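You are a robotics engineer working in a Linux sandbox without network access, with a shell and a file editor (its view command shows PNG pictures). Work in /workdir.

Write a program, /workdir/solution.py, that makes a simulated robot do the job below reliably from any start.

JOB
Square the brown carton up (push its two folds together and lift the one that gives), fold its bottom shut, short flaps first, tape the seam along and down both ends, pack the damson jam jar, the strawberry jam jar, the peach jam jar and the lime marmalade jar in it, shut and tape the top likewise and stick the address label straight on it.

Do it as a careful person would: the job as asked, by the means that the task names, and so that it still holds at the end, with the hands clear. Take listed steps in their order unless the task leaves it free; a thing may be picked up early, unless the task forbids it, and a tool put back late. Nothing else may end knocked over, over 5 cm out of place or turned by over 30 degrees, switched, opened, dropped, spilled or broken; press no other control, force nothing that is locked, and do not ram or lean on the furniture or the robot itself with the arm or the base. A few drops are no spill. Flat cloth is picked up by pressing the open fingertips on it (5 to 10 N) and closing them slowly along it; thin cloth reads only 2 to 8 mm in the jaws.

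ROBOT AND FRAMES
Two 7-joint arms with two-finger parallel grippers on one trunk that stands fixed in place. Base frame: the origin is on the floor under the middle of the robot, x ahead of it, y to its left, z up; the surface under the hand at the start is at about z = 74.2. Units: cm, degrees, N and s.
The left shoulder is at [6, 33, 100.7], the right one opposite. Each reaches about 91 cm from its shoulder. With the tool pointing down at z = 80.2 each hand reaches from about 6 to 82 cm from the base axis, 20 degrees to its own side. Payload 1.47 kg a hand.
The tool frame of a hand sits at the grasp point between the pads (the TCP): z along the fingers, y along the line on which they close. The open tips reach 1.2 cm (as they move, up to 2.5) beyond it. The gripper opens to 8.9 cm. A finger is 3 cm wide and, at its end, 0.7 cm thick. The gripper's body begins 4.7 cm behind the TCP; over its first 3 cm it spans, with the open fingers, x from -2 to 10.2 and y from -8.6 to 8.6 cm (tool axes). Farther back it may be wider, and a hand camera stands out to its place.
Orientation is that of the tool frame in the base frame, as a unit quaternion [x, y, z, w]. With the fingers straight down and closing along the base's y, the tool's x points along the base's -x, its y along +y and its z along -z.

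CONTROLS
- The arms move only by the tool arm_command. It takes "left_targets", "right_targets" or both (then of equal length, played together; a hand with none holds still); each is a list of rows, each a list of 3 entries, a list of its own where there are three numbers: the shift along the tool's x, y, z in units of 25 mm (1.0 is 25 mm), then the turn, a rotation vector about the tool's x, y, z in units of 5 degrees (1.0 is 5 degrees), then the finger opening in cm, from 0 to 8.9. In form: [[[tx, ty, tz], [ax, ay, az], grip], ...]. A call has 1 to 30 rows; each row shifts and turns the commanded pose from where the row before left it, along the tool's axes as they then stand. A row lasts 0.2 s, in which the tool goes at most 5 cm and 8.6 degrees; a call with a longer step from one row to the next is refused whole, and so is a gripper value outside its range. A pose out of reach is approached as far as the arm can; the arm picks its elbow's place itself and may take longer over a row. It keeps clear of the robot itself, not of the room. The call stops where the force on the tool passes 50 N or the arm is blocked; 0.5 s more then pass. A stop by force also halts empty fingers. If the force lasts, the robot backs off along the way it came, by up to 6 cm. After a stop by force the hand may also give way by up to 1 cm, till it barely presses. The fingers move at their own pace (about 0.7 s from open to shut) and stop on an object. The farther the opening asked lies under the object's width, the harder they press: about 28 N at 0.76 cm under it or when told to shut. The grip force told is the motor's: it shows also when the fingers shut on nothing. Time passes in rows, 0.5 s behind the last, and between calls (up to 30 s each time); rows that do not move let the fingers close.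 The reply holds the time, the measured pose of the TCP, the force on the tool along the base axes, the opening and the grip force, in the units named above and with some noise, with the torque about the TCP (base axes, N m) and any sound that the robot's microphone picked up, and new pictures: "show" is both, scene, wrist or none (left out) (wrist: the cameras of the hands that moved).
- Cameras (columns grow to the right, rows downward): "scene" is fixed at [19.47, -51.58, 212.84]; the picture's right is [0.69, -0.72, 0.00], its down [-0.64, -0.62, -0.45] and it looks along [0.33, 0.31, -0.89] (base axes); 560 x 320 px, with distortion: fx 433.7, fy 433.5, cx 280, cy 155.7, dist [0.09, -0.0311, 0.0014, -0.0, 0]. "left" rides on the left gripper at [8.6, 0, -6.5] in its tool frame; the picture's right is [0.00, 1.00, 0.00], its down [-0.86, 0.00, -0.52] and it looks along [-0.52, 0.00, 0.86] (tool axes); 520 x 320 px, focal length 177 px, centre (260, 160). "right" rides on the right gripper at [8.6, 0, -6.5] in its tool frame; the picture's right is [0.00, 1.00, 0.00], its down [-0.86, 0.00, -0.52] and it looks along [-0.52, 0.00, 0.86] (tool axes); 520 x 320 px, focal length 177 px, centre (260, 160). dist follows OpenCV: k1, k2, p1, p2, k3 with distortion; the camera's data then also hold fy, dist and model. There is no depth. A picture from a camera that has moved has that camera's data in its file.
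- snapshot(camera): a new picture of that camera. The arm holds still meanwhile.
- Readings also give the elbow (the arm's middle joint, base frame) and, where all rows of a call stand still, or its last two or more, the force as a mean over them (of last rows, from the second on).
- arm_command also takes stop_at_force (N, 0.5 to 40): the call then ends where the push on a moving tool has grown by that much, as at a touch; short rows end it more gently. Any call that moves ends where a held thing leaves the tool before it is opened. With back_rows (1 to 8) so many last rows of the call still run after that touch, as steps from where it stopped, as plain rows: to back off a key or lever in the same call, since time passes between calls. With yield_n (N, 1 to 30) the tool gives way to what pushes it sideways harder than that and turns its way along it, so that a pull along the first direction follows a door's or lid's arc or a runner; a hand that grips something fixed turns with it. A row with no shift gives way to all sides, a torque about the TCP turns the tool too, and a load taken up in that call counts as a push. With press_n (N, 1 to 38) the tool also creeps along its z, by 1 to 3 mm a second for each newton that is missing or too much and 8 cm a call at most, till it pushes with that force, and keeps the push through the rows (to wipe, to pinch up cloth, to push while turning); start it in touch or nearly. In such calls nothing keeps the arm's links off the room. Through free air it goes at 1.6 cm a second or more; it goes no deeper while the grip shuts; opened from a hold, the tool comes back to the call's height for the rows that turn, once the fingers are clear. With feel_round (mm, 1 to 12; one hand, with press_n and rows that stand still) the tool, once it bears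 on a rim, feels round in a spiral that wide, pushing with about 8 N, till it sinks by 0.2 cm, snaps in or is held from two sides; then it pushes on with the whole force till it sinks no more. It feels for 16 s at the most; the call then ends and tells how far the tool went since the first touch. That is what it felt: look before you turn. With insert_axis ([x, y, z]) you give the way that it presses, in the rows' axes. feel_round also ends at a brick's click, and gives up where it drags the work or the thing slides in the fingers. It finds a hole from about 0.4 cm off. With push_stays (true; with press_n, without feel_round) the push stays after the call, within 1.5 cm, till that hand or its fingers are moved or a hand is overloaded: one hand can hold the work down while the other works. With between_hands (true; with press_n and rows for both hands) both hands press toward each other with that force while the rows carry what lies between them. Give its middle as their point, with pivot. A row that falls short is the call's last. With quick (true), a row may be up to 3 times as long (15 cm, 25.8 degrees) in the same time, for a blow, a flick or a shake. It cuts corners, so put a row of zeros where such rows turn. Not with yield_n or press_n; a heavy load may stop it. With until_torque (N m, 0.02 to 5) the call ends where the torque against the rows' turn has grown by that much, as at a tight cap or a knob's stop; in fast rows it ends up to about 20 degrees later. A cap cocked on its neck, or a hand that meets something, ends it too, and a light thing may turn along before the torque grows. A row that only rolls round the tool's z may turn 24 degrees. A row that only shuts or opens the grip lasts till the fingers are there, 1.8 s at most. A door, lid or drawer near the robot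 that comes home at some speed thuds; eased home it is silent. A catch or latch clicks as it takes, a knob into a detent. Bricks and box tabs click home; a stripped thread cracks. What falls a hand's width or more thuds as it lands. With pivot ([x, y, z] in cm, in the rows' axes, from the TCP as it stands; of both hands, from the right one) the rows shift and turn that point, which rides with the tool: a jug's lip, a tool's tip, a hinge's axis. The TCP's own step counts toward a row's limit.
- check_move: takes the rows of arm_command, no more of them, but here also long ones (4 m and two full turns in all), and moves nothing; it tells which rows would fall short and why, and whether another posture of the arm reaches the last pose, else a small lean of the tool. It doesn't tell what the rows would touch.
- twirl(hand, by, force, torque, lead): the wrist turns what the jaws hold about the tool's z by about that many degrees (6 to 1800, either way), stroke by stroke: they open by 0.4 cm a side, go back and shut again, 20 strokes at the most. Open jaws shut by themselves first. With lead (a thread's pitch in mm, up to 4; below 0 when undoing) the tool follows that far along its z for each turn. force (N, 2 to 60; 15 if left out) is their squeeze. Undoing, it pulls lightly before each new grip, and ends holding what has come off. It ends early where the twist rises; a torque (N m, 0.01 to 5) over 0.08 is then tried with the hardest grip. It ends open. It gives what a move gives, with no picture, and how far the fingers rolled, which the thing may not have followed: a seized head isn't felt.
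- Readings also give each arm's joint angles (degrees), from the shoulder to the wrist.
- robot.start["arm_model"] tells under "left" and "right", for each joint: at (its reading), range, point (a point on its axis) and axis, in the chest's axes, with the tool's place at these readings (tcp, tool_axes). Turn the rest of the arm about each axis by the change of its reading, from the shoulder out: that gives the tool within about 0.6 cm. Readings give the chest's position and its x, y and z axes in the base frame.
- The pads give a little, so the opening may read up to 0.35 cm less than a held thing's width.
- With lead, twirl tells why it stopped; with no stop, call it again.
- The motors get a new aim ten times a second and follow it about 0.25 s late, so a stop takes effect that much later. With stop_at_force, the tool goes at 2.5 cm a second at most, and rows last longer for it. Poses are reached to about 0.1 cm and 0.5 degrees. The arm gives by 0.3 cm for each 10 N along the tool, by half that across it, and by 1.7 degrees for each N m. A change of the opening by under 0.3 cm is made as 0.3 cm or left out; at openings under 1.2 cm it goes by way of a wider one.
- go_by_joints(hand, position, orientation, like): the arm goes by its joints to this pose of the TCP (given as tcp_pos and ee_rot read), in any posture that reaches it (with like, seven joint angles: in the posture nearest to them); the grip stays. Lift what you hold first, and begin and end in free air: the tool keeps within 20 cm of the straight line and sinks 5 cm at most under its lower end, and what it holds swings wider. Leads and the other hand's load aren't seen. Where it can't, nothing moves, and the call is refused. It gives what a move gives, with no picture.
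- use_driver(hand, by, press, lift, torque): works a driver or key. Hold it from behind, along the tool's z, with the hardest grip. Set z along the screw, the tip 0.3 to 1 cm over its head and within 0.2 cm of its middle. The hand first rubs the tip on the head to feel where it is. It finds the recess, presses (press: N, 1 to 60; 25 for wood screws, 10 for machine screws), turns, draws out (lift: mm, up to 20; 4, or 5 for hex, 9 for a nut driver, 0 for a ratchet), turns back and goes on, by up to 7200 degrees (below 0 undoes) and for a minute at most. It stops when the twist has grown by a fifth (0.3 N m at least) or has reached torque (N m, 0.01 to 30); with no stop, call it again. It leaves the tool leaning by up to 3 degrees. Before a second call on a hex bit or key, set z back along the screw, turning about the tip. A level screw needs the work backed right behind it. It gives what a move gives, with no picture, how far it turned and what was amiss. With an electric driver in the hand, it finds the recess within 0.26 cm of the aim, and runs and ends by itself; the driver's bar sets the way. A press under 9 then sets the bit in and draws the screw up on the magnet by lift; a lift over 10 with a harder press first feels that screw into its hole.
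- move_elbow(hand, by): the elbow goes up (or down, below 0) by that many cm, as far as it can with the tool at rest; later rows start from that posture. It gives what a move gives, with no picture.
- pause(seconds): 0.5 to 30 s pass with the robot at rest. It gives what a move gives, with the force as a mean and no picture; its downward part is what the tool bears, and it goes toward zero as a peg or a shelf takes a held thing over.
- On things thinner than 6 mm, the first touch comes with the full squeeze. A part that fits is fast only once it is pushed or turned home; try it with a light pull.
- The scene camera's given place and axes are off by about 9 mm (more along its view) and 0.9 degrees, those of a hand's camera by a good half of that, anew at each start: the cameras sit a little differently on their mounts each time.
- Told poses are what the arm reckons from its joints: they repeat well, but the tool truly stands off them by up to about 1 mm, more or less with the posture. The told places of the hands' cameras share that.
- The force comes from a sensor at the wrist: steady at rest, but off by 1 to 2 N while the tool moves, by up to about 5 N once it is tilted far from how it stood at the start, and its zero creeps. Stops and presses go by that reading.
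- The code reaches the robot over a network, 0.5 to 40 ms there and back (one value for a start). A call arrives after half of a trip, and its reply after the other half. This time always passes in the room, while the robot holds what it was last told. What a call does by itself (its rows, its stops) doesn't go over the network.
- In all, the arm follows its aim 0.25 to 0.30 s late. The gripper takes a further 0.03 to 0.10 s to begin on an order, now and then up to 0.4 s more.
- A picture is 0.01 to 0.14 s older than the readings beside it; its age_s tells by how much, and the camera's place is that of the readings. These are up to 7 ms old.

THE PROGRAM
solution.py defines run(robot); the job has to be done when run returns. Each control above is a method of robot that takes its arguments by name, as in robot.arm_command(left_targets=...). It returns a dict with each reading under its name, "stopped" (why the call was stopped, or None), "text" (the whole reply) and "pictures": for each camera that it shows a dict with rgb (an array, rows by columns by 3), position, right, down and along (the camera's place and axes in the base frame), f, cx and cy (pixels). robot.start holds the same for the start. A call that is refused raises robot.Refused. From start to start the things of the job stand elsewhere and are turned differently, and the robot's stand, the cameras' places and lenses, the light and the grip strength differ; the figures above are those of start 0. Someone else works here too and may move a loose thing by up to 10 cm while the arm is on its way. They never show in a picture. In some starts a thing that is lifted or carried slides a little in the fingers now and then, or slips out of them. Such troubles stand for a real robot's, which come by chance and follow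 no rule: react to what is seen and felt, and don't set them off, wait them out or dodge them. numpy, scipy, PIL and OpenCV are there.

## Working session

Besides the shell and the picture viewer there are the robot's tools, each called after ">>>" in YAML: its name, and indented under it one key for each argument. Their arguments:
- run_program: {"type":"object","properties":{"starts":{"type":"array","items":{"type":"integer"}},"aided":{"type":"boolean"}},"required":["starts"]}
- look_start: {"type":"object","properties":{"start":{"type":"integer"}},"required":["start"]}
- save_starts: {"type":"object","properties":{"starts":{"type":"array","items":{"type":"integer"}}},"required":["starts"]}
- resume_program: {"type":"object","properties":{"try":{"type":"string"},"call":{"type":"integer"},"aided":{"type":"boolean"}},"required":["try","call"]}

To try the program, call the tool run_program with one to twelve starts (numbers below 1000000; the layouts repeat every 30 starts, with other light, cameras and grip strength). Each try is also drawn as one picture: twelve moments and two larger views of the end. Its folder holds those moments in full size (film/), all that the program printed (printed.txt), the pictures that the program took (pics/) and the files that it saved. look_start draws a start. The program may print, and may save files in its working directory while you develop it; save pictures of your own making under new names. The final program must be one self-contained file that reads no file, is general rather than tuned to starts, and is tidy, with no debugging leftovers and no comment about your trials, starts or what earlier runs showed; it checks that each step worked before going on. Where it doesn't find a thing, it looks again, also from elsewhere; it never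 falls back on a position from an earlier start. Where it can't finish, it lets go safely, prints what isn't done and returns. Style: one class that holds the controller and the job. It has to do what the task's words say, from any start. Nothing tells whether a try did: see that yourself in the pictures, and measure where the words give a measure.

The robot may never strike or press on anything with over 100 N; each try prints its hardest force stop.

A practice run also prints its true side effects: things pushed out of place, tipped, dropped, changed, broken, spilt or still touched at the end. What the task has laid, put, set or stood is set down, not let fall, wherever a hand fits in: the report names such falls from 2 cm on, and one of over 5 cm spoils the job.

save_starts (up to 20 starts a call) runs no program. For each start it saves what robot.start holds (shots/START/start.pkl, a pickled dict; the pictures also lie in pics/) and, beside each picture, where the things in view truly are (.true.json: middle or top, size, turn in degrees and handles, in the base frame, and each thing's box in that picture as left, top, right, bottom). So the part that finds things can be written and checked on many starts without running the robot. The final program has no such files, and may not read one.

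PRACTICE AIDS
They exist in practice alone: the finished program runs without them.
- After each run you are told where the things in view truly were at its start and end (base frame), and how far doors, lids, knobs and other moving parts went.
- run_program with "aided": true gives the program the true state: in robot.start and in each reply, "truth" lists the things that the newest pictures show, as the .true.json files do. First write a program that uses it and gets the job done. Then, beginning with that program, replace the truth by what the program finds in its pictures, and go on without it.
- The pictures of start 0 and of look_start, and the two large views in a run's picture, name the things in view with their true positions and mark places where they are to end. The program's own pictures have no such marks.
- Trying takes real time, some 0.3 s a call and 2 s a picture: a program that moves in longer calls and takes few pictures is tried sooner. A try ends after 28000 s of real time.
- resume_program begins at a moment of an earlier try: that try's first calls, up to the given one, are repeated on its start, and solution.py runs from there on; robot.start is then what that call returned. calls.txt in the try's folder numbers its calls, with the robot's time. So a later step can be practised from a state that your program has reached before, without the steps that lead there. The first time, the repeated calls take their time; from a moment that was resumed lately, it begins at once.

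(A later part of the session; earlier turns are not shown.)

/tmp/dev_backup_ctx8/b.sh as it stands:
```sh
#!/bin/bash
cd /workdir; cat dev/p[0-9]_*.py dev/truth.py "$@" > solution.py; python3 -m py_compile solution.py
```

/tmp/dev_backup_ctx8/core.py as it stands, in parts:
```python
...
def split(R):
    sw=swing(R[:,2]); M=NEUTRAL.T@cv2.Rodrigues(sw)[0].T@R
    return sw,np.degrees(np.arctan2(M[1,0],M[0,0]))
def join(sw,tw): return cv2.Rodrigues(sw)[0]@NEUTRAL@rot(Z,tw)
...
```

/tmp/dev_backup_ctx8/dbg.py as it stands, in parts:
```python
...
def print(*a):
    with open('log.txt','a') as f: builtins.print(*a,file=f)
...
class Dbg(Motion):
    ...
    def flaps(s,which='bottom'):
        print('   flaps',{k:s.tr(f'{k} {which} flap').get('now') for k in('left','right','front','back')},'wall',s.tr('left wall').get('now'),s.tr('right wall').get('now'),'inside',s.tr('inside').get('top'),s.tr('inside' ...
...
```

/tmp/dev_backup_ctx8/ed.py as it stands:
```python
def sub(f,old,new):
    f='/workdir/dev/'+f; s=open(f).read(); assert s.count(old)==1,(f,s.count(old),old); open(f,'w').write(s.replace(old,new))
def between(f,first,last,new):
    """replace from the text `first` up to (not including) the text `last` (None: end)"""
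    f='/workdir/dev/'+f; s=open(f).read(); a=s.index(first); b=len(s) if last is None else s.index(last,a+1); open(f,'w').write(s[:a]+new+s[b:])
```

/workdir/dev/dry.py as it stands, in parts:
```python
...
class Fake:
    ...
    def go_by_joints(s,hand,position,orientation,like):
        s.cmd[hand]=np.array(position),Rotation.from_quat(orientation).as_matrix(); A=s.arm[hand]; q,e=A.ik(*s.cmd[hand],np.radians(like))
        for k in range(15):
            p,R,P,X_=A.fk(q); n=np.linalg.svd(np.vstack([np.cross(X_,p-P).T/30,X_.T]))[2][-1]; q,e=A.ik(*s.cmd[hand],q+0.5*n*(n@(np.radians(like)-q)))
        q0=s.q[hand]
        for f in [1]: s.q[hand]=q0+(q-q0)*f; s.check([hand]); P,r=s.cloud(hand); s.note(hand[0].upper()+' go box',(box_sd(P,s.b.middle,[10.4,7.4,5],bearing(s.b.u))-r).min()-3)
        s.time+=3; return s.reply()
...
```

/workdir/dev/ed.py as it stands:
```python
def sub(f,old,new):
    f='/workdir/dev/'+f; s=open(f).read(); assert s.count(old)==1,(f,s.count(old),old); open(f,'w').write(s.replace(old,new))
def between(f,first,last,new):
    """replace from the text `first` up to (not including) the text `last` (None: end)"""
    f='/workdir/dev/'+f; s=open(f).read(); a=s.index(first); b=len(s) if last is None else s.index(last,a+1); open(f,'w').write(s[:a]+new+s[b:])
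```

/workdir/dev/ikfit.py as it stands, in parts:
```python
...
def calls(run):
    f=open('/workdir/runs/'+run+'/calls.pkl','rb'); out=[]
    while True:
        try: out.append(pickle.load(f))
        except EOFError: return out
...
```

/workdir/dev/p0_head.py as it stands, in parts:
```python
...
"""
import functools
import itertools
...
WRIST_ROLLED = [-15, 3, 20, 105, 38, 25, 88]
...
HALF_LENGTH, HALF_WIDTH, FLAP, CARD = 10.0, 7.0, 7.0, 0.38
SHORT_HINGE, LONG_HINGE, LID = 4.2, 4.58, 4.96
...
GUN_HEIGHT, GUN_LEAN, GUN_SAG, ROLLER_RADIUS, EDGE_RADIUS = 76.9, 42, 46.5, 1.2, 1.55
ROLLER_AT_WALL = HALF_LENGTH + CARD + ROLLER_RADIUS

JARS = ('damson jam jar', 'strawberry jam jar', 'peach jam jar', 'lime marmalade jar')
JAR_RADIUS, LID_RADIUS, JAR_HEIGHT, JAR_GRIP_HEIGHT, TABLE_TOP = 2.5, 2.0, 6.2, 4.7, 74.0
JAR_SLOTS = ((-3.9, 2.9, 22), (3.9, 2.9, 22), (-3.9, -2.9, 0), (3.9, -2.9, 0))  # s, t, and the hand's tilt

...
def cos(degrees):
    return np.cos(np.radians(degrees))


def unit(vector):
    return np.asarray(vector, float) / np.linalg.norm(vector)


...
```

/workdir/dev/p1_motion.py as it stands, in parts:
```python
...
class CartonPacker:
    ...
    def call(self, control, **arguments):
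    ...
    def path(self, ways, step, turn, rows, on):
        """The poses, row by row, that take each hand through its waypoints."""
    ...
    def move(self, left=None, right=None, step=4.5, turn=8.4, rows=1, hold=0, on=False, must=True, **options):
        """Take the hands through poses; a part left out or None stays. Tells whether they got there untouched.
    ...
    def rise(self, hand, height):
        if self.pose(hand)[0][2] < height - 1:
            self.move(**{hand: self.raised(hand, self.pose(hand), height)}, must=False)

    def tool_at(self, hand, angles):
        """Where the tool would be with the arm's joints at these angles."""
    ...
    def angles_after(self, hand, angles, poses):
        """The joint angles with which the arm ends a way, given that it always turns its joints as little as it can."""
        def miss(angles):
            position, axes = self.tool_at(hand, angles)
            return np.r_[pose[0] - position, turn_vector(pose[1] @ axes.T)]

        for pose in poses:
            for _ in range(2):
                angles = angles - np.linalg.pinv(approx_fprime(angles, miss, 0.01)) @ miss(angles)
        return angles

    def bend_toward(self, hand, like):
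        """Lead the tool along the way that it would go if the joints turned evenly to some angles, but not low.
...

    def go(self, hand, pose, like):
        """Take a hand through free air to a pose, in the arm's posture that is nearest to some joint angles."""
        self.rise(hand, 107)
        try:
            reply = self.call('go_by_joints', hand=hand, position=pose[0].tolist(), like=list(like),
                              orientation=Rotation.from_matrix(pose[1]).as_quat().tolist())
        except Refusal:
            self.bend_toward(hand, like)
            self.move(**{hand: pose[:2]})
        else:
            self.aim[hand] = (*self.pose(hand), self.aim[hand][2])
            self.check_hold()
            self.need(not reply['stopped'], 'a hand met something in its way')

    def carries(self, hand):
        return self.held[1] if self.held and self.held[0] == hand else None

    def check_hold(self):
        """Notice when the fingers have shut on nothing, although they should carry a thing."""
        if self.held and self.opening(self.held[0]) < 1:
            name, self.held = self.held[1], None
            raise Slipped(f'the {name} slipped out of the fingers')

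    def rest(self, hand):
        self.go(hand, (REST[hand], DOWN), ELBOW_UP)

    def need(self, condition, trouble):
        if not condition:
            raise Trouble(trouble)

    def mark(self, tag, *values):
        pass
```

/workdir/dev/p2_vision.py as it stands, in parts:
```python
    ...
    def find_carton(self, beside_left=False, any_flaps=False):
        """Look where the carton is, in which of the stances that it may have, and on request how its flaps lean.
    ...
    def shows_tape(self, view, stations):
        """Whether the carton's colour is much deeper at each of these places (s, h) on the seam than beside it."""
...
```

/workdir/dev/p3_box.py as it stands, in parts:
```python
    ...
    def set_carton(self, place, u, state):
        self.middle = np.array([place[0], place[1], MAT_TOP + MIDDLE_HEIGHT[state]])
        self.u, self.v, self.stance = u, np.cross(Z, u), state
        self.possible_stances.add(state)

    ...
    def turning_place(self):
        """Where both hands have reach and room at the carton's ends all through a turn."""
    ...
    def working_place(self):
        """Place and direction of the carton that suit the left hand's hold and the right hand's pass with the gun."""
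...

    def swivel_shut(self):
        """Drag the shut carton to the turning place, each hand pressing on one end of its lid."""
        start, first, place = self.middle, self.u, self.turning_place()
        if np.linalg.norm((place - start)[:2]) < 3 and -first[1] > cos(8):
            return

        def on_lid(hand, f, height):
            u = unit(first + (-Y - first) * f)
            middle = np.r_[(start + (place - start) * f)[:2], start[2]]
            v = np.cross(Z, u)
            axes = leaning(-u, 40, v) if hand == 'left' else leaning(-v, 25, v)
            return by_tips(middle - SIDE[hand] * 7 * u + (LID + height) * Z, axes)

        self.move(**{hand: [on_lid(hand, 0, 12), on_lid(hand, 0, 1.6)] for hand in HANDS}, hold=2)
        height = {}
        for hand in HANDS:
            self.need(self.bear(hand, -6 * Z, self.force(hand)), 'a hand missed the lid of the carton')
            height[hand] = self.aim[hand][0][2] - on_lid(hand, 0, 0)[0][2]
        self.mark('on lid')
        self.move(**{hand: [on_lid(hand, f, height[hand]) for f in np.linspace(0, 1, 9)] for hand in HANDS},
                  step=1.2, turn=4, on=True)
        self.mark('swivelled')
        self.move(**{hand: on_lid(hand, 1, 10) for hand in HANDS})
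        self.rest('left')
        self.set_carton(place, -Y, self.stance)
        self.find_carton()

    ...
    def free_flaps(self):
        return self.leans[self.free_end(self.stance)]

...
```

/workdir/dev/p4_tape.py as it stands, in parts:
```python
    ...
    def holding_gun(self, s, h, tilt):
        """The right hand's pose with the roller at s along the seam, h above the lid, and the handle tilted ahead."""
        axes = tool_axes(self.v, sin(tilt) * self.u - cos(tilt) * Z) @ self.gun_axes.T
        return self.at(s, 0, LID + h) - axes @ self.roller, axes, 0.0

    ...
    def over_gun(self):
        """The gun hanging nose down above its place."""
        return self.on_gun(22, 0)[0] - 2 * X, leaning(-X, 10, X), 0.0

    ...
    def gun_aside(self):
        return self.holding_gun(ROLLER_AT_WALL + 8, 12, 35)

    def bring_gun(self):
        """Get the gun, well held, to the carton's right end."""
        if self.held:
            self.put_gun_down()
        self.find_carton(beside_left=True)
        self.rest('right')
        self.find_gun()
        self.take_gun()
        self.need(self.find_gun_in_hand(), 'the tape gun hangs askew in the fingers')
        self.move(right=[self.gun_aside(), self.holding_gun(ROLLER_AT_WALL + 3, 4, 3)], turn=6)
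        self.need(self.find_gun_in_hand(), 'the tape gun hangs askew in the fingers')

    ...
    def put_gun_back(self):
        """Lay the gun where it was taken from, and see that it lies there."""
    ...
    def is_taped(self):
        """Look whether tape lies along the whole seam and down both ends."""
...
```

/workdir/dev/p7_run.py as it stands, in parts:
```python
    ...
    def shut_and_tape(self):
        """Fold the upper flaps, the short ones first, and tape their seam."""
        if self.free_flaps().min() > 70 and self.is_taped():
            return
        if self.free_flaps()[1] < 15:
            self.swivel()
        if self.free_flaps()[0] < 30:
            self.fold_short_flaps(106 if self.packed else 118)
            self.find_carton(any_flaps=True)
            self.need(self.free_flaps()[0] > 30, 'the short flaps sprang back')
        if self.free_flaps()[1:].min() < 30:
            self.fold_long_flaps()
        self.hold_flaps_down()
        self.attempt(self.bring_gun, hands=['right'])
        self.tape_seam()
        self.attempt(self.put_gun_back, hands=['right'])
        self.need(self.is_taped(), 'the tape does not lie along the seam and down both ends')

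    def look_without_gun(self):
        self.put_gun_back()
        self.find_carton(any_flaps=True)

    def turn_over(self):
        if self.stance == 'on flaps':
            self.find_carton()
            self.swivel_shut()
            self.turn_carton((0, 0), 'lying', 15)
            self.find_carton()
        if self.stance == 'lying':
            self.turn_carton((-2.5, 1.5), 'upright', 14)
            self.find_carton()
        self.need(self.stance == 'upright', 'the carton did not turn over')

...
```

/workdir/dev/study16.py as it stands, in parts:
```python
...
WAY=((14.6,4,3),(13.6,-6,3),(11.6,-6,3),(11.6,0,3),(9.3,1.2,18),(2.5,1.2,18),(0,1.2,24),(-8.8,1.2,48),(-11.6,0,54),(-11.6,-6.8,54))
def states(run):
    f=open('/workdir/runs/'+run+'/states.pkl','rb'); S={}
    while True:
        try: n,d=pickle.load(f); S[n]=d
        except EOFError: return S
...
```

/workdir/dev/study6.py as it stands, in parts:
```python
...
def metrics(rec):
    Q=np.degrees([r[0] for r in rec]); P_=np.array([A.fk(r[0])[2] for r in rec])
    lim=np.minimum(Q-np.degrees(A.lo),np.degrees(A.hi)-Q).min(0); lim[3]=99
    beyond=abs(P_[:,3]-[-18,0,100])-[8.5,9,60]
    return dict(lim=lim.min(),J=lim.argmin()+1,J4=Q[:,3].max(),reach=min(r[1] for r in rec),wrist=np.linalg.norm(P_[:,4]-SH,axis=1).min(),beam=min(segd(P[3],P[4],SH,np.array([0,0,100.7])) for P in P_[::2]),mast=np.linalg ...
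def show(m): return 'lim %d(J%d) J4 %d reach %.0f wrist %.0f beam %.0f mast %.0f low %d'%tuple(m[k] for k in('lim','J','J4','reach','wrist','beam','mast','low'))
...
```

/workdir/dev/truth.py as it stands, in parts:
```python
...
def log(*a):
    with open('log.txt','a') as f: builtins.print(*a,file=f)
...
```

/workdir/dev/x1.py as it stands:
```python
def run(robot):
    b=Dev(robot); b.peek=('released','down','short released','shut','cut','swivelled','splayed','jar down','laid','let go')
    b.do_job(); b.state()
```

```bash
cd /workdir; cat > /tmp/e.py <<'E'
exec(open('/workdir/dev/ed.py').read())
sub('p1_motion.py','''                angles = angles - np.linalg.pinv(approx_fprime(angles, miss, 0.01)) @ miss(angles)
''','''                slopes = approx_fprime(angles, miss, 0.01)
                angles = angles - slopes.T @ np.linalg.solve(slopes @ slopes.T + 1e-5 * np.eye(6), miss(angles))
''')
sub('p4_tape.py','''    def bring_gun(self):''','''    def set_elbow_for_pass(self):
        """Swing the right elbow to the place from which the pass ends with the wrist well within its ranges."""
        way = self.path({'right': [self.holding_gun(*station) for station in GUN_WAY]}, 3, 6, 1, False)['right']
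        now = np.array(self.reading['right_joint angles'])
        postures = [self.angles_after('right', now + [0, 0, 0, 0, roll, 0, -roll], way[:1] * 3) for roll in range(-24, 25, 4)]
        best = min(postures, key=lambda angles: abs(self.angles_after('right', angles, way)[6] - WRIST_AFTER_PASS))
        self.mark('elbow', now, best, self.angles_after('right', best, way))
        with contextlib.suppress(Refusal):
            self.go_by_joints('right', way[0], best)

    def bring_gun(self):''')
sub('p4_tape.py','''        self.move(right=[self.gun_aside(), self.holding_gun(ROLLER_AT_WALL + 3, 4, 3)], turn=6)
''','''        self.move(right=self.gun_aside(), turn=6)
        self.set_elbow_for_pass()
        self.move(right=self.holding_gun(*GUN_WAY[0]), turn=6)
''')
between('p1_motion.py','    def go(self, hand, pose, like):','    def carries(self, hand):','''    def go_by_joints(self, hand, pose, like):
        reply = self.call('go_by_joints', hand=hand, position=pose[0].tolist(), like=list(like),
                          orientation=Rotation.from_matrix(pose[1]).as_quat().tolist())
        self.aim[hand] = (*self.pose(hand), self.aim[hand][2])
        self.check_hold()
        self.need(not reply['stopped'], 'a hand met something in its way')

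    def go(self, hand, pose, like):
        """Take a hand through free air to a pose, in the arm's posture that is nearest to some joint angles."""
        self.rise(hand, 107)
        try:
            self.go_by_joints(hand, pose, like)
        except Refusal:
            self.bend_toward(hand, like)
            self.move(**{hand: pose[:2]})

''')
sub('p0_head.py','import functools','import contextlib\nimport functools')
sub('p0_head.py','''ROLLER_AT_WALL = HALF_LENGTH + CARD + ROLLER_RADIUS
''','''ROLLER_AT_WALL = HALF_LENGTH + CARD + ROLLER_RADIUS
GUN_WAY = ((14.6, 4, 3), (11.6, -6, 3), (11.6, 0, 3), (9.3, 1.2, 18), (2.5, 1.2, 18), (-8.8, 1.2, 48), (-11.6, 0, 54),
           (-11.6, -6.8, 54))  # the roller's s, its height over the lid, and the handle's tilt
WRIST_AFTER_PASS = 140
''')
E
python3 /tmp/e.py
cat > dev/study17.py <<'E'
exec(open('/workdir/dev/study16.py').read().split("for R in sorted")[0])
def sim_move(**kw):
    way=kw['right']; way=way if isinstance(way,list) else [way]; q=np.array(b.reading['right_joint angles'])
    for pose in b.path({'right':way},4.5,kw.get('turn',8.4),1,False)['right'][1:]:
        q=b.angles_after('right',q,[pose]); TR.append(q)
    setq(q)
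def setq(q):
    p,R=b.tool_at('right',q); b.reading.update({'right_joint angles':list(q),'right_tcp_pos':p,'right_ee_rot':Rotation.from_matrix(R).as_quat()})
b.move=sim_move; b.go_by_joints=lambda h,pose,like:setq(like)
if __name__=='__main__':
  for R in sorted(glob.glob('/workdir/runs/07[13]*'))[::2]:
    run=R.split('/')[-1]; C={c['n']:c for c in calls(run) if c['name']!='snapshot'}; S=states(run); L=open(R+'/log.txt').read().split('\n')
    for i,l in enumerate(L):
        if 'down near wall' in l:
            n0=int([k for k in L[:i] if 'gun in hand' in k][-2].split()[0]); b.__dict__.update(S[n0+1]); b.reading=dict(st,**C[n0-1]['after']); b.aim['right']=(*b.pose('right'),0); TR=[]
            b.move(right=b.gun_aside(),turn=6); q0=np.array(b.reading['right_joint angles']); t=time.time(); b.set_elbow_for_pass(); t=time.time()-t; q1=np.array(b.reading['right_joint angles']); TR=[]
            b.move(right=[b.holding_gun(*p) for p in WAY],turn=5); m=metrics([(np.radians(q),9) for q in TR])
            print(run[3:],b.stance[:2],js(np.radians(q0)),js(np.radians(q1)),js(np.radians(TR[-1])),show(m),'%.1f'%t)
  for q in ([47,-36,-24,122,150,-33,-33],[8,-20,40,121,141,-28,11],[34,-16,21,122,127,-36,22],[-68,20,147,126,107,-58,39],[56,14,19,152,63,-61,102],[-11,-52,13,149,37,29,92],[-31,-47,86,141,155,2,30]):
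    setq(np.array(q,float)); TR=[]; b.bend_toward('right',WRIST_ROLLED); q1=TR[-1]; b.move(right=b.gun_aside()[:2]); m=metrics([(np.radians(q),9) for q in TR]); q2=TR[-1]; b.move(right=b.over_gun()[:2])
    P=np.array([b.tool_at('right',q)[0] for q in TR]); print(q,js(np.radians(q1)),js(np.radians(q2)),js(np.radians(TR[-1])),show(m),P.min(0),P.max(0))
E
python3 dev/study17.py | cut -c1-230
```

```text
_start39 on [-15,-2,12,105,31,28,97] [-13,-2,10,105,31,28,97] [-26,-47,84,161,42,-15,139] lim 35(J7) J4 161 reach 9 wrist 24 beam 10 mast 10 low 119 1.6
_start39 up [-13,0,11,112,35,19,92] [-13,0,11,112,35,19,92] [-48,-40,111,157,55,-29,133] lim 41(J7) J4 157 reach 9 wrist 26 beam 9 mast 8 low 120 1.7
_start46 on [-10,0,11,103,36,28,92] [-9,0,11,103,36,28,92] [-26,-35,89,159,51,-26,126] lim 49(J7) J4 159 reach 9 wrist 25 beam 11 mast 12 low 121 1.7
_start46 up [-9,1,13,112,42,17,86] [-9,1,13,112,42,17,86] [37,22,29,148,61,-68,100] lim 26(J6) J4 148 reach 9 wrist 30 beam 15 mast 26 low 125 1.7
_start54 on [1,1,8,102,34,29,93] [1,1,8,102,34,29,93] [-15,-38,84,162,45,-23,131] lim 44(J7) J4 161 reach 9 wrist 23 beam 9 mast 14 low 121 1.6
_start54 up [4,-1,7,113,42,18,86] [4,-1,7,113,42,18,86] [38,23,38,149,62,-72,99] lim 23(J6) J4 149 reach 9 wrist 30 beam 12 mast 26 low 125 1.6
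_start56 on [-2,1,7,102,33,28,95] [-2,1,7,102,33,28,95] [-23,-41,85,161,41,-21,136] lim 38(J7) J4 160 reach 9 wrist 24 beam 10 mast 12 low 121 2.0
_start56 up [0,1,6,111,39,19,89] [-1,1,8,111,39,18,89] [-51,-32,120,155,57,-37,126] lim 48(J7) J4 154 reach 9 wrist 27 beam 9 mast 11 low 124 2.2
_start119 on [-19,-4,17,106,30,30,97] [-16,-4,14,106,30,30,97] [-20,-50,82,163,46,-10,137] lim 38(J7) J4 162 reach 9 wrist 23 beam 8 mast 12 low 117 1.9
_start119 up [-15,-3,18,115,35,19,93] [-12,-3,16,115,35,19,93] [-35,-45,107,158,58,-23,135] lim 39(J7) J4 158 reach 9 wrist 25 beam 6 mast 7 low 117 1.7
_start121 on [-16,-2,18,105,38,28,90] [-15,-2,17,105,38,28,90] [-24,-31,90,159,58,-29,118] lim 56(J7) J4 158 reach 9 wrist 25 beam 10 mast 14 low 121 1.6
_start121 up [-13,-1,21,113,46,18,83] [-13,-1,22,113,46,18,83] [-31,-67,99,141,151,3,47] lim 24(J5) J4 140 reach 9 wrist 34 beam 4 mast 5 low 111 1.7
_start125 on [-19,-3,19,106,38,29,91] [-17,-3,17,106,37,29,91] [-22,-36,87,160,58,-25,121] lim 54(J7) J4 160 reach 9 wrist 24 beam 10 mast 13 low 119 1.7
_start125 up [-16,-2,18,114,44,19,84] [-14,-2,17,114,44,19,84] [39,19,30,153,63,-69,102] lim 26(J6) J4 153 reach 9 wrist 28 beam 13 mast 24 low 126 1.7
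[47, -36, -24, 122, 150, -33, -33] [-23,3,28,105,38,25,88] [-25,-2,27,114,45,20,84] [-42,6,3,107,7,59,-42] lim 27(J5) J4 120 reach 9 wrist 43 beam 30 mast 25 low 127 [ 48.6 -65.1  99.2] [ 73.2 -25.3 133.4]
[8, -20, 40, 121, 141, -28, 11] [-60,3,64,107,19,25,105] [-66,-5,66,114,51,22,79] [-76,8,39,108,1,58,-38] lim 36(J5) J4 119 reach 9 wrist 43 beam 29 mast 21 low 128 [ 46.8 -65.1  99.2] [ 72.6  -7.9 133.3]
[34, -16, 21, 122, 127, -36, 22] [-1,3,5,105,37,25,89] [-2,-2,4,114,43,19,85] [-20,7,-20,107,10,59,-44] lim 52(J5) J4 120 reach 9 wrist 43 beam 29 mast 26 low 129 [ 46.4 -65.1  99.2] [ 73.1  -8.2 137.2]
[-68, 20, 147, 126, 107, -58, 39] [-110,-7,108,106,38,25,97] [-107,8,111,116,26,15,96] [-111,37,89,106,-36,67,-13] lim 30(J3) J4 124 reach 9 wrist 41 beam 29 mast 29 low 129 [ 41.2 -65.1  99.2] [ 72.6  -3.9 139.4]
[56, 14, 19, 152, 63, -61, 102] [29,3,-25,105,41,25,87] [29,-2,-26,115,40,18,86] [10,10,-52,107,17,60,-49] lim 35(J6) J4 149 reach 9 wrist 30 beam 13 mast 25 low 128 [ 39.8 -65.1  96.9] [ 73.   -0.1 143.1]
[-11, -52, 13, 149, 37, 29, 92] [-10,3,15,105,38,25,88] [-12,-2,14,114,43,19,84] [-30,7,-10,107,9,59,-43] lim 70(J2) J4 144 reach 9 wrist 32 beam 25 mast 19 low 124 [ 48.5 -65.1  99.2] [ 70.8 -24.6 119. ]
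[-31, -47, 86, 141, 155, 2, 30] [29,2,-30,108,7,25,120] [31,-2,-28,115,40,18,86] [12,11,-55,107,18,60,-50] lim 24(J5) J4 138 reach 9 wrist 35 beam 17 mast 11 low 123 [ 42.5 -65.1  97.9] [ 72.8  -1.9 129.6]
```

```bash
cd /workdir; cat > /tmp/e.py <<'E'
exec(open('/workdir/dev/ed.py').read())
sub('p4_tape.py','''        self.move(right=self.gun_aside(), turn=6)
        self.set_elbow_for_pass()
        self.move(right=self.holding_gun(*GUN_WAY[0]), turn=6)
''','''        self.move(right=[self.gun_aside(), self.holding_gun(*GUN_WAY[0])], turn=6)
        self.set_elbow_for_pass()
''')
sub('p4_tape.py','''now + [0, 0, 0, 0, roll, 0, -roll], way[:1] * 3) for roll in range(-24, 25, 4)]''','''now + [turn, 0, -turn, 0, turn, 0, 0], way[:1] * 3)
                    for turn in range(-32, 33, 4)]''')
sub('study17.py',"b.move(right=b.gun_aside(),turn=6); q0","b.move(right=[b.gun_aside(),b.holding_gun(*WAY[0])],turn=6); q0")
sub('study17.py',"  for q in ([47,","  for q in [] and ([47,")
E
python3 /tmp/e.py; python3 dev/study17.py | cut -c1-230
```

```text
_start39 on [-20,19,8,78,38,60,108] [-16,19,3,78,40,61,107] [-26,-48,83,162,38,-15,142] lim 32(J7) J4 161 reach 9 wrist 23 beam 10 mast 10 low 119 3.0
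_start39 up [-19,20,7,86,39,53,103] [-12,20,-2,86,43,55,101] [-45,-44,107,159,47,-25,143] lim 32(J7) J4 159 reach 9 wrist 25 beam 8 mast 6 low 120 3.7
_start46 on [-15,21,8,77,41,59,106] [-4,21,-7,76,47,62,104] [-26,-41,85,162,37,-23,140] lim 35(J7) J4 161 reach 9 wrist 23 beam 10 mast 11 low 122 2.6
_start46 up [-15,20,9,87,43,50,101] [14,22,-28,86,58,58,95] [-50,-38,115,156,51,-34,136] lim 39(J7) J4 155 reach 9 wrist 26 beam 9 mast 9 low 122 2.6
_start54 on [-5,23,5,73,39,63,107] [2,23,-5,72,44,65,105] [-15,-41,81,163,35,-21,140] lim 34(J7) J4 163 reach 9 wrist 22 beam 9 mast 14 low 121 2.3
_start54 up [-3,19,3,89,46,51,99] [26,22,-34,88,60,59,94] [-35,-44,108,159,44,-29,146] lim 28(J7) J4 159 reach 9 wrist 25 beam 6 mast 8 low 120 2.5
_start56 on [-9,23,3,74,40,62,107] [-5,23,-1,74,42,63,106] [-22,-43,84,161,36,-20,141] lim 33(J7) J4 161 reach 9 wrist 24 beam 10 mast 12 low 121 2.3
_start56 up [-7,21,2,85,43,53,101] [11,23,-21,84,53,58,97] [-40,-44,107,159,42,-28,146] lim 28(J7) J4 158 reach 9 wrist 25 beam 7 mast 7 low 120 2.2
_start119 on [-23,19,13,78,34,61,109] [-19,19,8,78,36,62,108] [-20,-50,82,163,44,-10,139] lim 36(J7) J4 162 reach 9 wrist 23 beam 8 mast 12 low 117 2.2
_start119 up [-20,18,14,89,37,52,104] [-12,18,4,89,41,53,103] [-34,-48,105,159,52,-21,142] lim 33(J7) J4 159 reach 9 wrist 25 beam 6 mast 7 low 118 2.1
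_start121 on [-20,20,15,80,39,58,106] [-2,20,-9,79,48,62,102] [-23,-42,84,163,38,-22,140] lim 35(J7) J4 162 reach 9 wrist 23 beam 9 mast 12 low 121 1.9
_start121 up [-18,19,16,91,42,49,100] [-2,18,-2,90,49,52,97] [67,18,6,151,62,-62,107] lim 32(J6) J4 151 reach 9 wrist 29 beam 12 mast 23 low 126 1.9
_start125 on [-23,19,15,80,38,59,106] [-4,19,-9,79,47,63,103] [-21,-44,82,164,37,-20,142] lim 33(J7) J4 164 reach 9 wrist 22 beam 9 mast 12 low 120 1.7
_start125 up [-21,18,13,90,41,51,101] [9,19,-23,89,54,58,95] [-42,-39,110,161,51,-32,138] lim 36(J7) J4 160 reach 9 wrist 24 beam 7 mast 8 low 121 2.0
```

```bash
cd /workdir; cat > dev/study18.py <<'E'
exec(open('/workdir/dev/study17.py').read().split("if __name__=='__main__':\n  for R")[0])
for R in sorted(glob.glob('/workdir/runs/07[13]*'))[::2]:
    run=R.split('/')[-1]; C={c['n']:c for c in calls(run) if c['name']!='snapshot'}; S=states(run); L=open(R+'/log.txt').read().split('\n')
    for i,l in enumerate(L):
        if 'down near wall' in l:
            n0=int([k for k in L[:i] if 'gun in hand' in k][-1].split()[0]); b.__dict__.update(S[n0+1]); b.reading=dict(st,**C[n0-1]['after']); b.aim['right']=(*b.pose('right'),0)
            way=b.path({'right':[b.holding_gun(*p) for p in GUN_WAY]},3,6,1,False)['right']; now=np.array(b.reading['right_joint angles']); out=[]
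            for k in range(-16,65,8):
                q=b.angles_after('right',now+[k,0,-k,0,k,0,0],way[:1]*3); e=b.angles_after('right',q,way); out.append('%d:%d/%d/%d'%(q[2],e[3],e[4],e[6]))
            print(run[9:],b.stance[:2],' '.join(out))
E
python3 dev/study18.py
```

```text
39 on 26:157/67/113 16:159/57/123 7:161/47/133 -2:163/37/142 -12:164/27/151 -21:164/17/159 -30:165/7/167 -40:165/-2/176 -48:165/-13/184 -56:164/-23/192 -63:151/105/89
39 up 25:141/150/45 16:151/63/99 6:149/61/92 -2:157/58/128 -12:159/53/134 -21:160/45/143 -30:162/37/152 -39:163/29/159 -47:163/21/167 -55:164/14/174 -61:164/4/182
46 on 26:156/62/108 17:157/59/113 7:159/53/121 -2:160/46/130 -11:162/37/138 -21:163/28/146 -30:164/20/154 -39:164/11/162 -48:164/1/170 -56:164/-6/177 -62:150/116/81
46 up 26:139/157/38 17:138/165/26 8:138/170/19 -1:138/174/14 -10:149/58/98 -19:151/59/108 -28:151/59/105 -37:150/59/101 -46:148/57/94 -53:156/53/129 -59:157/49/135
54 on 24:158/63/107 14:160/58/114 5:162/51/122 -4:163/42/132 -14:164/33/141 -23:165/23/149 -33:166/14/158 -42:166/4/166 -50:166/-5/174 -58:166/-12/180 -64:153/114/83
54 up 21:141/155/41 12:142/148/49 2:152/61/105 -6:152/61/106 -15:152/61/105 -24:151/60/101 -33:149/58/93 -42:157/54/131 -50:159/48/139 -57:160/42/147 -63:162/32/157
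56 on 22:157/62/109 13:159/58/115 3:160/51/124 -6:162/42/133 -15:163/33/141 -25:164/24/150 -34:165/15/158 -43:165/5/166 -52:165/-3/174 -59:165/-10/179 -65:151/114/83
56 up 21:141/151/44 11:141/153/42 2:152/61/107 -6:152/60/105 -16:151/60/100 -25:149/57/92 -34:157/52/131 -43:159/46/139 -51:160/39/148 -58:161/32/155 -63:146/131/74
119 on 31:157/68/117 22:160/56/128 12:161/44/138 2:163/33/147 -6:164/22/156 -16:164/11/165 -25:165/0/173 -34:164/-11/182 -43:164/-23/191 -52:162/-36/202 -59:160/-52/215
119 up 31:154/69/122 22:155/63/130 12:157/54/139 3:159/44/149 -5:161/35/157 -14:162/25/165 -23:162/16/173 -32:163/7/181 -41:163/-1/188 -49:162/-11/196 -56:162/-19/203
121 on 31:158/60/113 22:157/63/110 12:159/59/115 3:160/53/123 -6:162/45/131 -15:163/37/140 -24:164/28/148 -34:165/20/155 -43:165/11/163 -51:166/2/170 -58:166/-4/176
121 up 33:141/150/48 23:140/158/37 14:139/165/27 5:139/168/24 -3:141/149/49 -13:151/60/105 -22:152/60/108 -30:151/60/105 -39:151/59/100 -47:149/57/94 -54:157/54/130
125 on 32:157/68/108 23:158/65/113 13:160/56/123 4:162/47/132 -5:163/37/141 -14:164/28/150 -24:165/18/158 -33:166/8/165 -42:166/0/173 -50:166/-10/181 -57:165/-19/188
125 up 34:146/142/59 25:145/148/50 16:144/149/48 7:156/242/-94 -2:155/62/106 -11:154/62/103 -20:153/60/96 -29:160/56/130 -38:162/50/138 -46:163/43/146 -53:164/36/153
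```

```bash
cd /workdir; cat > /tmp/e.py <<'E'
exec(open('/workdir/dev/ed.py').read())
between('p4_tape.py','    def set_elbow_for_pass(self):','    def bring_gun(self):','''    def set_elbow_for_pass(self):
        """Swing the right elbow to the middle of the places from which the pass ends with the joints well within range."""
        def ends_well(angles):
            elbow, forearm, _, wrist = self.angles_after('right', angles, way)[3:]
            return elbow < 162 and 25 < forearm < 75 and 80 < wrist < 150

        way = self.path({'right': [self.holding_gun(*station) for station in GUN_WAY]}, 3, 6, 1, False)['right']
        now = np.array(self.reading['right_joint angles'])
        good = list(filter(ends_well, (self.angles_after('right', now + [turn, 0, -turn, 0, turn, 0, 0], way[:1] * 3)
                                       for turn in range(-18, 61, 6))))
        self.mark('elbow', now, [angles[2] for angles in good])
        with contextlib.suppress(Refusal):
            self.go_by_joints('right', way[0], good[len(good) // 2] if good else now)

''')
sub('p0_head.py','WRIST_AFTER_PASS = 140\n','')
E
python3 /tmp/e.py; sed -i 's/\[::2\]:$/[1::2]:/' dev/study17.py; python3 dev/study17.py | cut -c1-230
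```

```text
_start41 on [-16,24,6,72,40,61,107] [-16,24,6,72,40,61,107] [-33,-34,89,159,46,-27,128] lim 47(J7) J4 158 reach 9 wrist 25 beam 12 mast 12 low 123 2.5
_start41 up [-15,24,8,83,45,51,100] [24,31,-47,81,71,66,91] [30,23,32,150,55,-69,101] lim 25(J6) J4 150 reach 9 wrist 29 beam 17 mast 26 low 123 1.7
_start52 on [-13,30,8,64,37,63,109] [-13,30,8,64,37,63,109] [-33,-29,90,157,45,-30,124] lim 50(J7) J4 157 reach 9 wrist 26 beam 13 mast 14 low 123 1.4
_start52 up [-12,26,7,78,37,54,107] [-17,26,14,78,33,52,109] [-47,-46,108,154,42,-24,145] lim 30(J7) J4 153 reach 9 wrist 27 beam 9 mast 6 low 119 1.6
_start55 on [-3,25,6,68,33,65,112] [-13,26,20,69,26,63,115] [-14,-48,85,158,45,-11,136] lim 39(J7) J4 158 reach 9 wrist 25 beam 8 mast 14 low 118 1.7
_start57 on [-9,23,14,75,35,59,110] [-9,23,14,75,35,59,110] [-18,-39,89,158,49,-21,129] lim 45(J7) J4 158 reach 9 wrist 25 beam 8 mast 13 low 121 1.6
_start120 on [-16,27,16,67,29,64,113] [-21,28,23,67,25,63,115] [-21,-41,86,158,53,-17,124] lim 50(J7) J4 158 reach 9 wrist 25 beam 10 mast 12 low 119 1.6
_start120 up [-13,24,10,82,37,54,105] [-13,24,10,82,37,54,105] [-43,-40,111,156,52,-29,135] lim 40(J7) J4 156 reach 9 wrist 26 beam 8 mast 8 low 121 1.4
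_start123 on [-18,21,13,77,38,59,107] [-18,21,13,77,38,59,107] [-24,-36,89,159,54,-25,124] lim 51(J7) J4 158 reach 9 wrist 25 beam 10 mast 12 low 120 1.5
_start123 up [-17,20,11,89,43,50,100] [16,22,-30,87,59,59,93] [-55,-31,122,156,54,-41,129] lim 46(J7) J4 156 reach 9 wrist 26 beam 10 mast 12 low 124 1.6
_start135 on [-23,17,11,83,41,57,106] [-23,17,11,83,41,57,106] [-30,-39,90,158,56,-23,125] lim 49(J7) J4 158 reach 9 wrist 25 beam 11 mast 11 low 119 1.8
_start135 up [-22,18,10,91,46,50,98] [16,22,-38,89,63,61,91] [7,32,57,151,57,-82,94] lim 12(J6) J4 155 reach 9 wrist 27 beam 16 mast 23 low 123 1.9
```

```bash
cd /workdir; cat > /tmp/e.py <<'E'
exec(open('/workdir/dev/ed.py').read())
sub('p4_tape.py','''            elbow, forearm, _, wrist = self.angles_after('right', angles, way)[3:]
            return elbow < 162 and 25 < forearm < 75 and 80 < wrist < 150
''','''            elbow, forearm, bend, wrist = self.angles_after('right', angles, way)[3:]
            return elbow < 162 and 25 < forearm < 75 and bend > -80 and 80 < wrist < 150
''')
sub('p7_run.py','''        self.put_gun_back()
        self.find_carton(any_flaps=True)
''','''        """Look how the carton and its flaps stand. By its outline alone, a taped lid might pass for upright flaps."""
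        was_shut = self.free_flaps().min() > 70
        self.put_gun_back()
        if self.shows_tape(self.find_carton(any_flaps=True), [(s, LID) for s in (-3, 0, 3)]) and was_shut:
            self.free_flaps()[:] = 90
            self.find_carton()
''')
sub('p7_run.py','''        if self.free_flaps().min() > 70 and self.is_taped():
            return
        if self.free_flaps()[1] < 15:
''','''        if self.free_flaps().min() > 70:
            if self.is_taped():
                return
            self.swivel_shut(*self.working_place())
        elif self.free_flaps()[1] < 15:
''')
sub('p7_run.py','self.swivel_shut()','self.swivel_shut(self.turning_place(), -Y)')
between('p3_box.py','    def swivel_shut(self):','            middle = np.r_[(start + (place - start) * f)[:2], start[2]]','''    def swivel_shut(self, place, direction):
        """Drag the shut carton to a place and a direction, each hand pressing on one end of its lid."""
        start, first = self.middle, self.u
        if np.linalg.norm((place - start)[:2]) < 3 and first @ direction > cos(8):
            return

        def on_lid(hand, f, height):
            u = unit(first + (direction - first) * f)
''')
sub('p3_box.py','''        self.rest('left')
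        self.set_carton(place, -Y, self.stance)''','''        self.rest('left')
        self.set_carton(place, direction, self.stance)''')
E
python3 /tmp/e.py; dev/b.sh dev/x1.py
```

```text
(no output)
```

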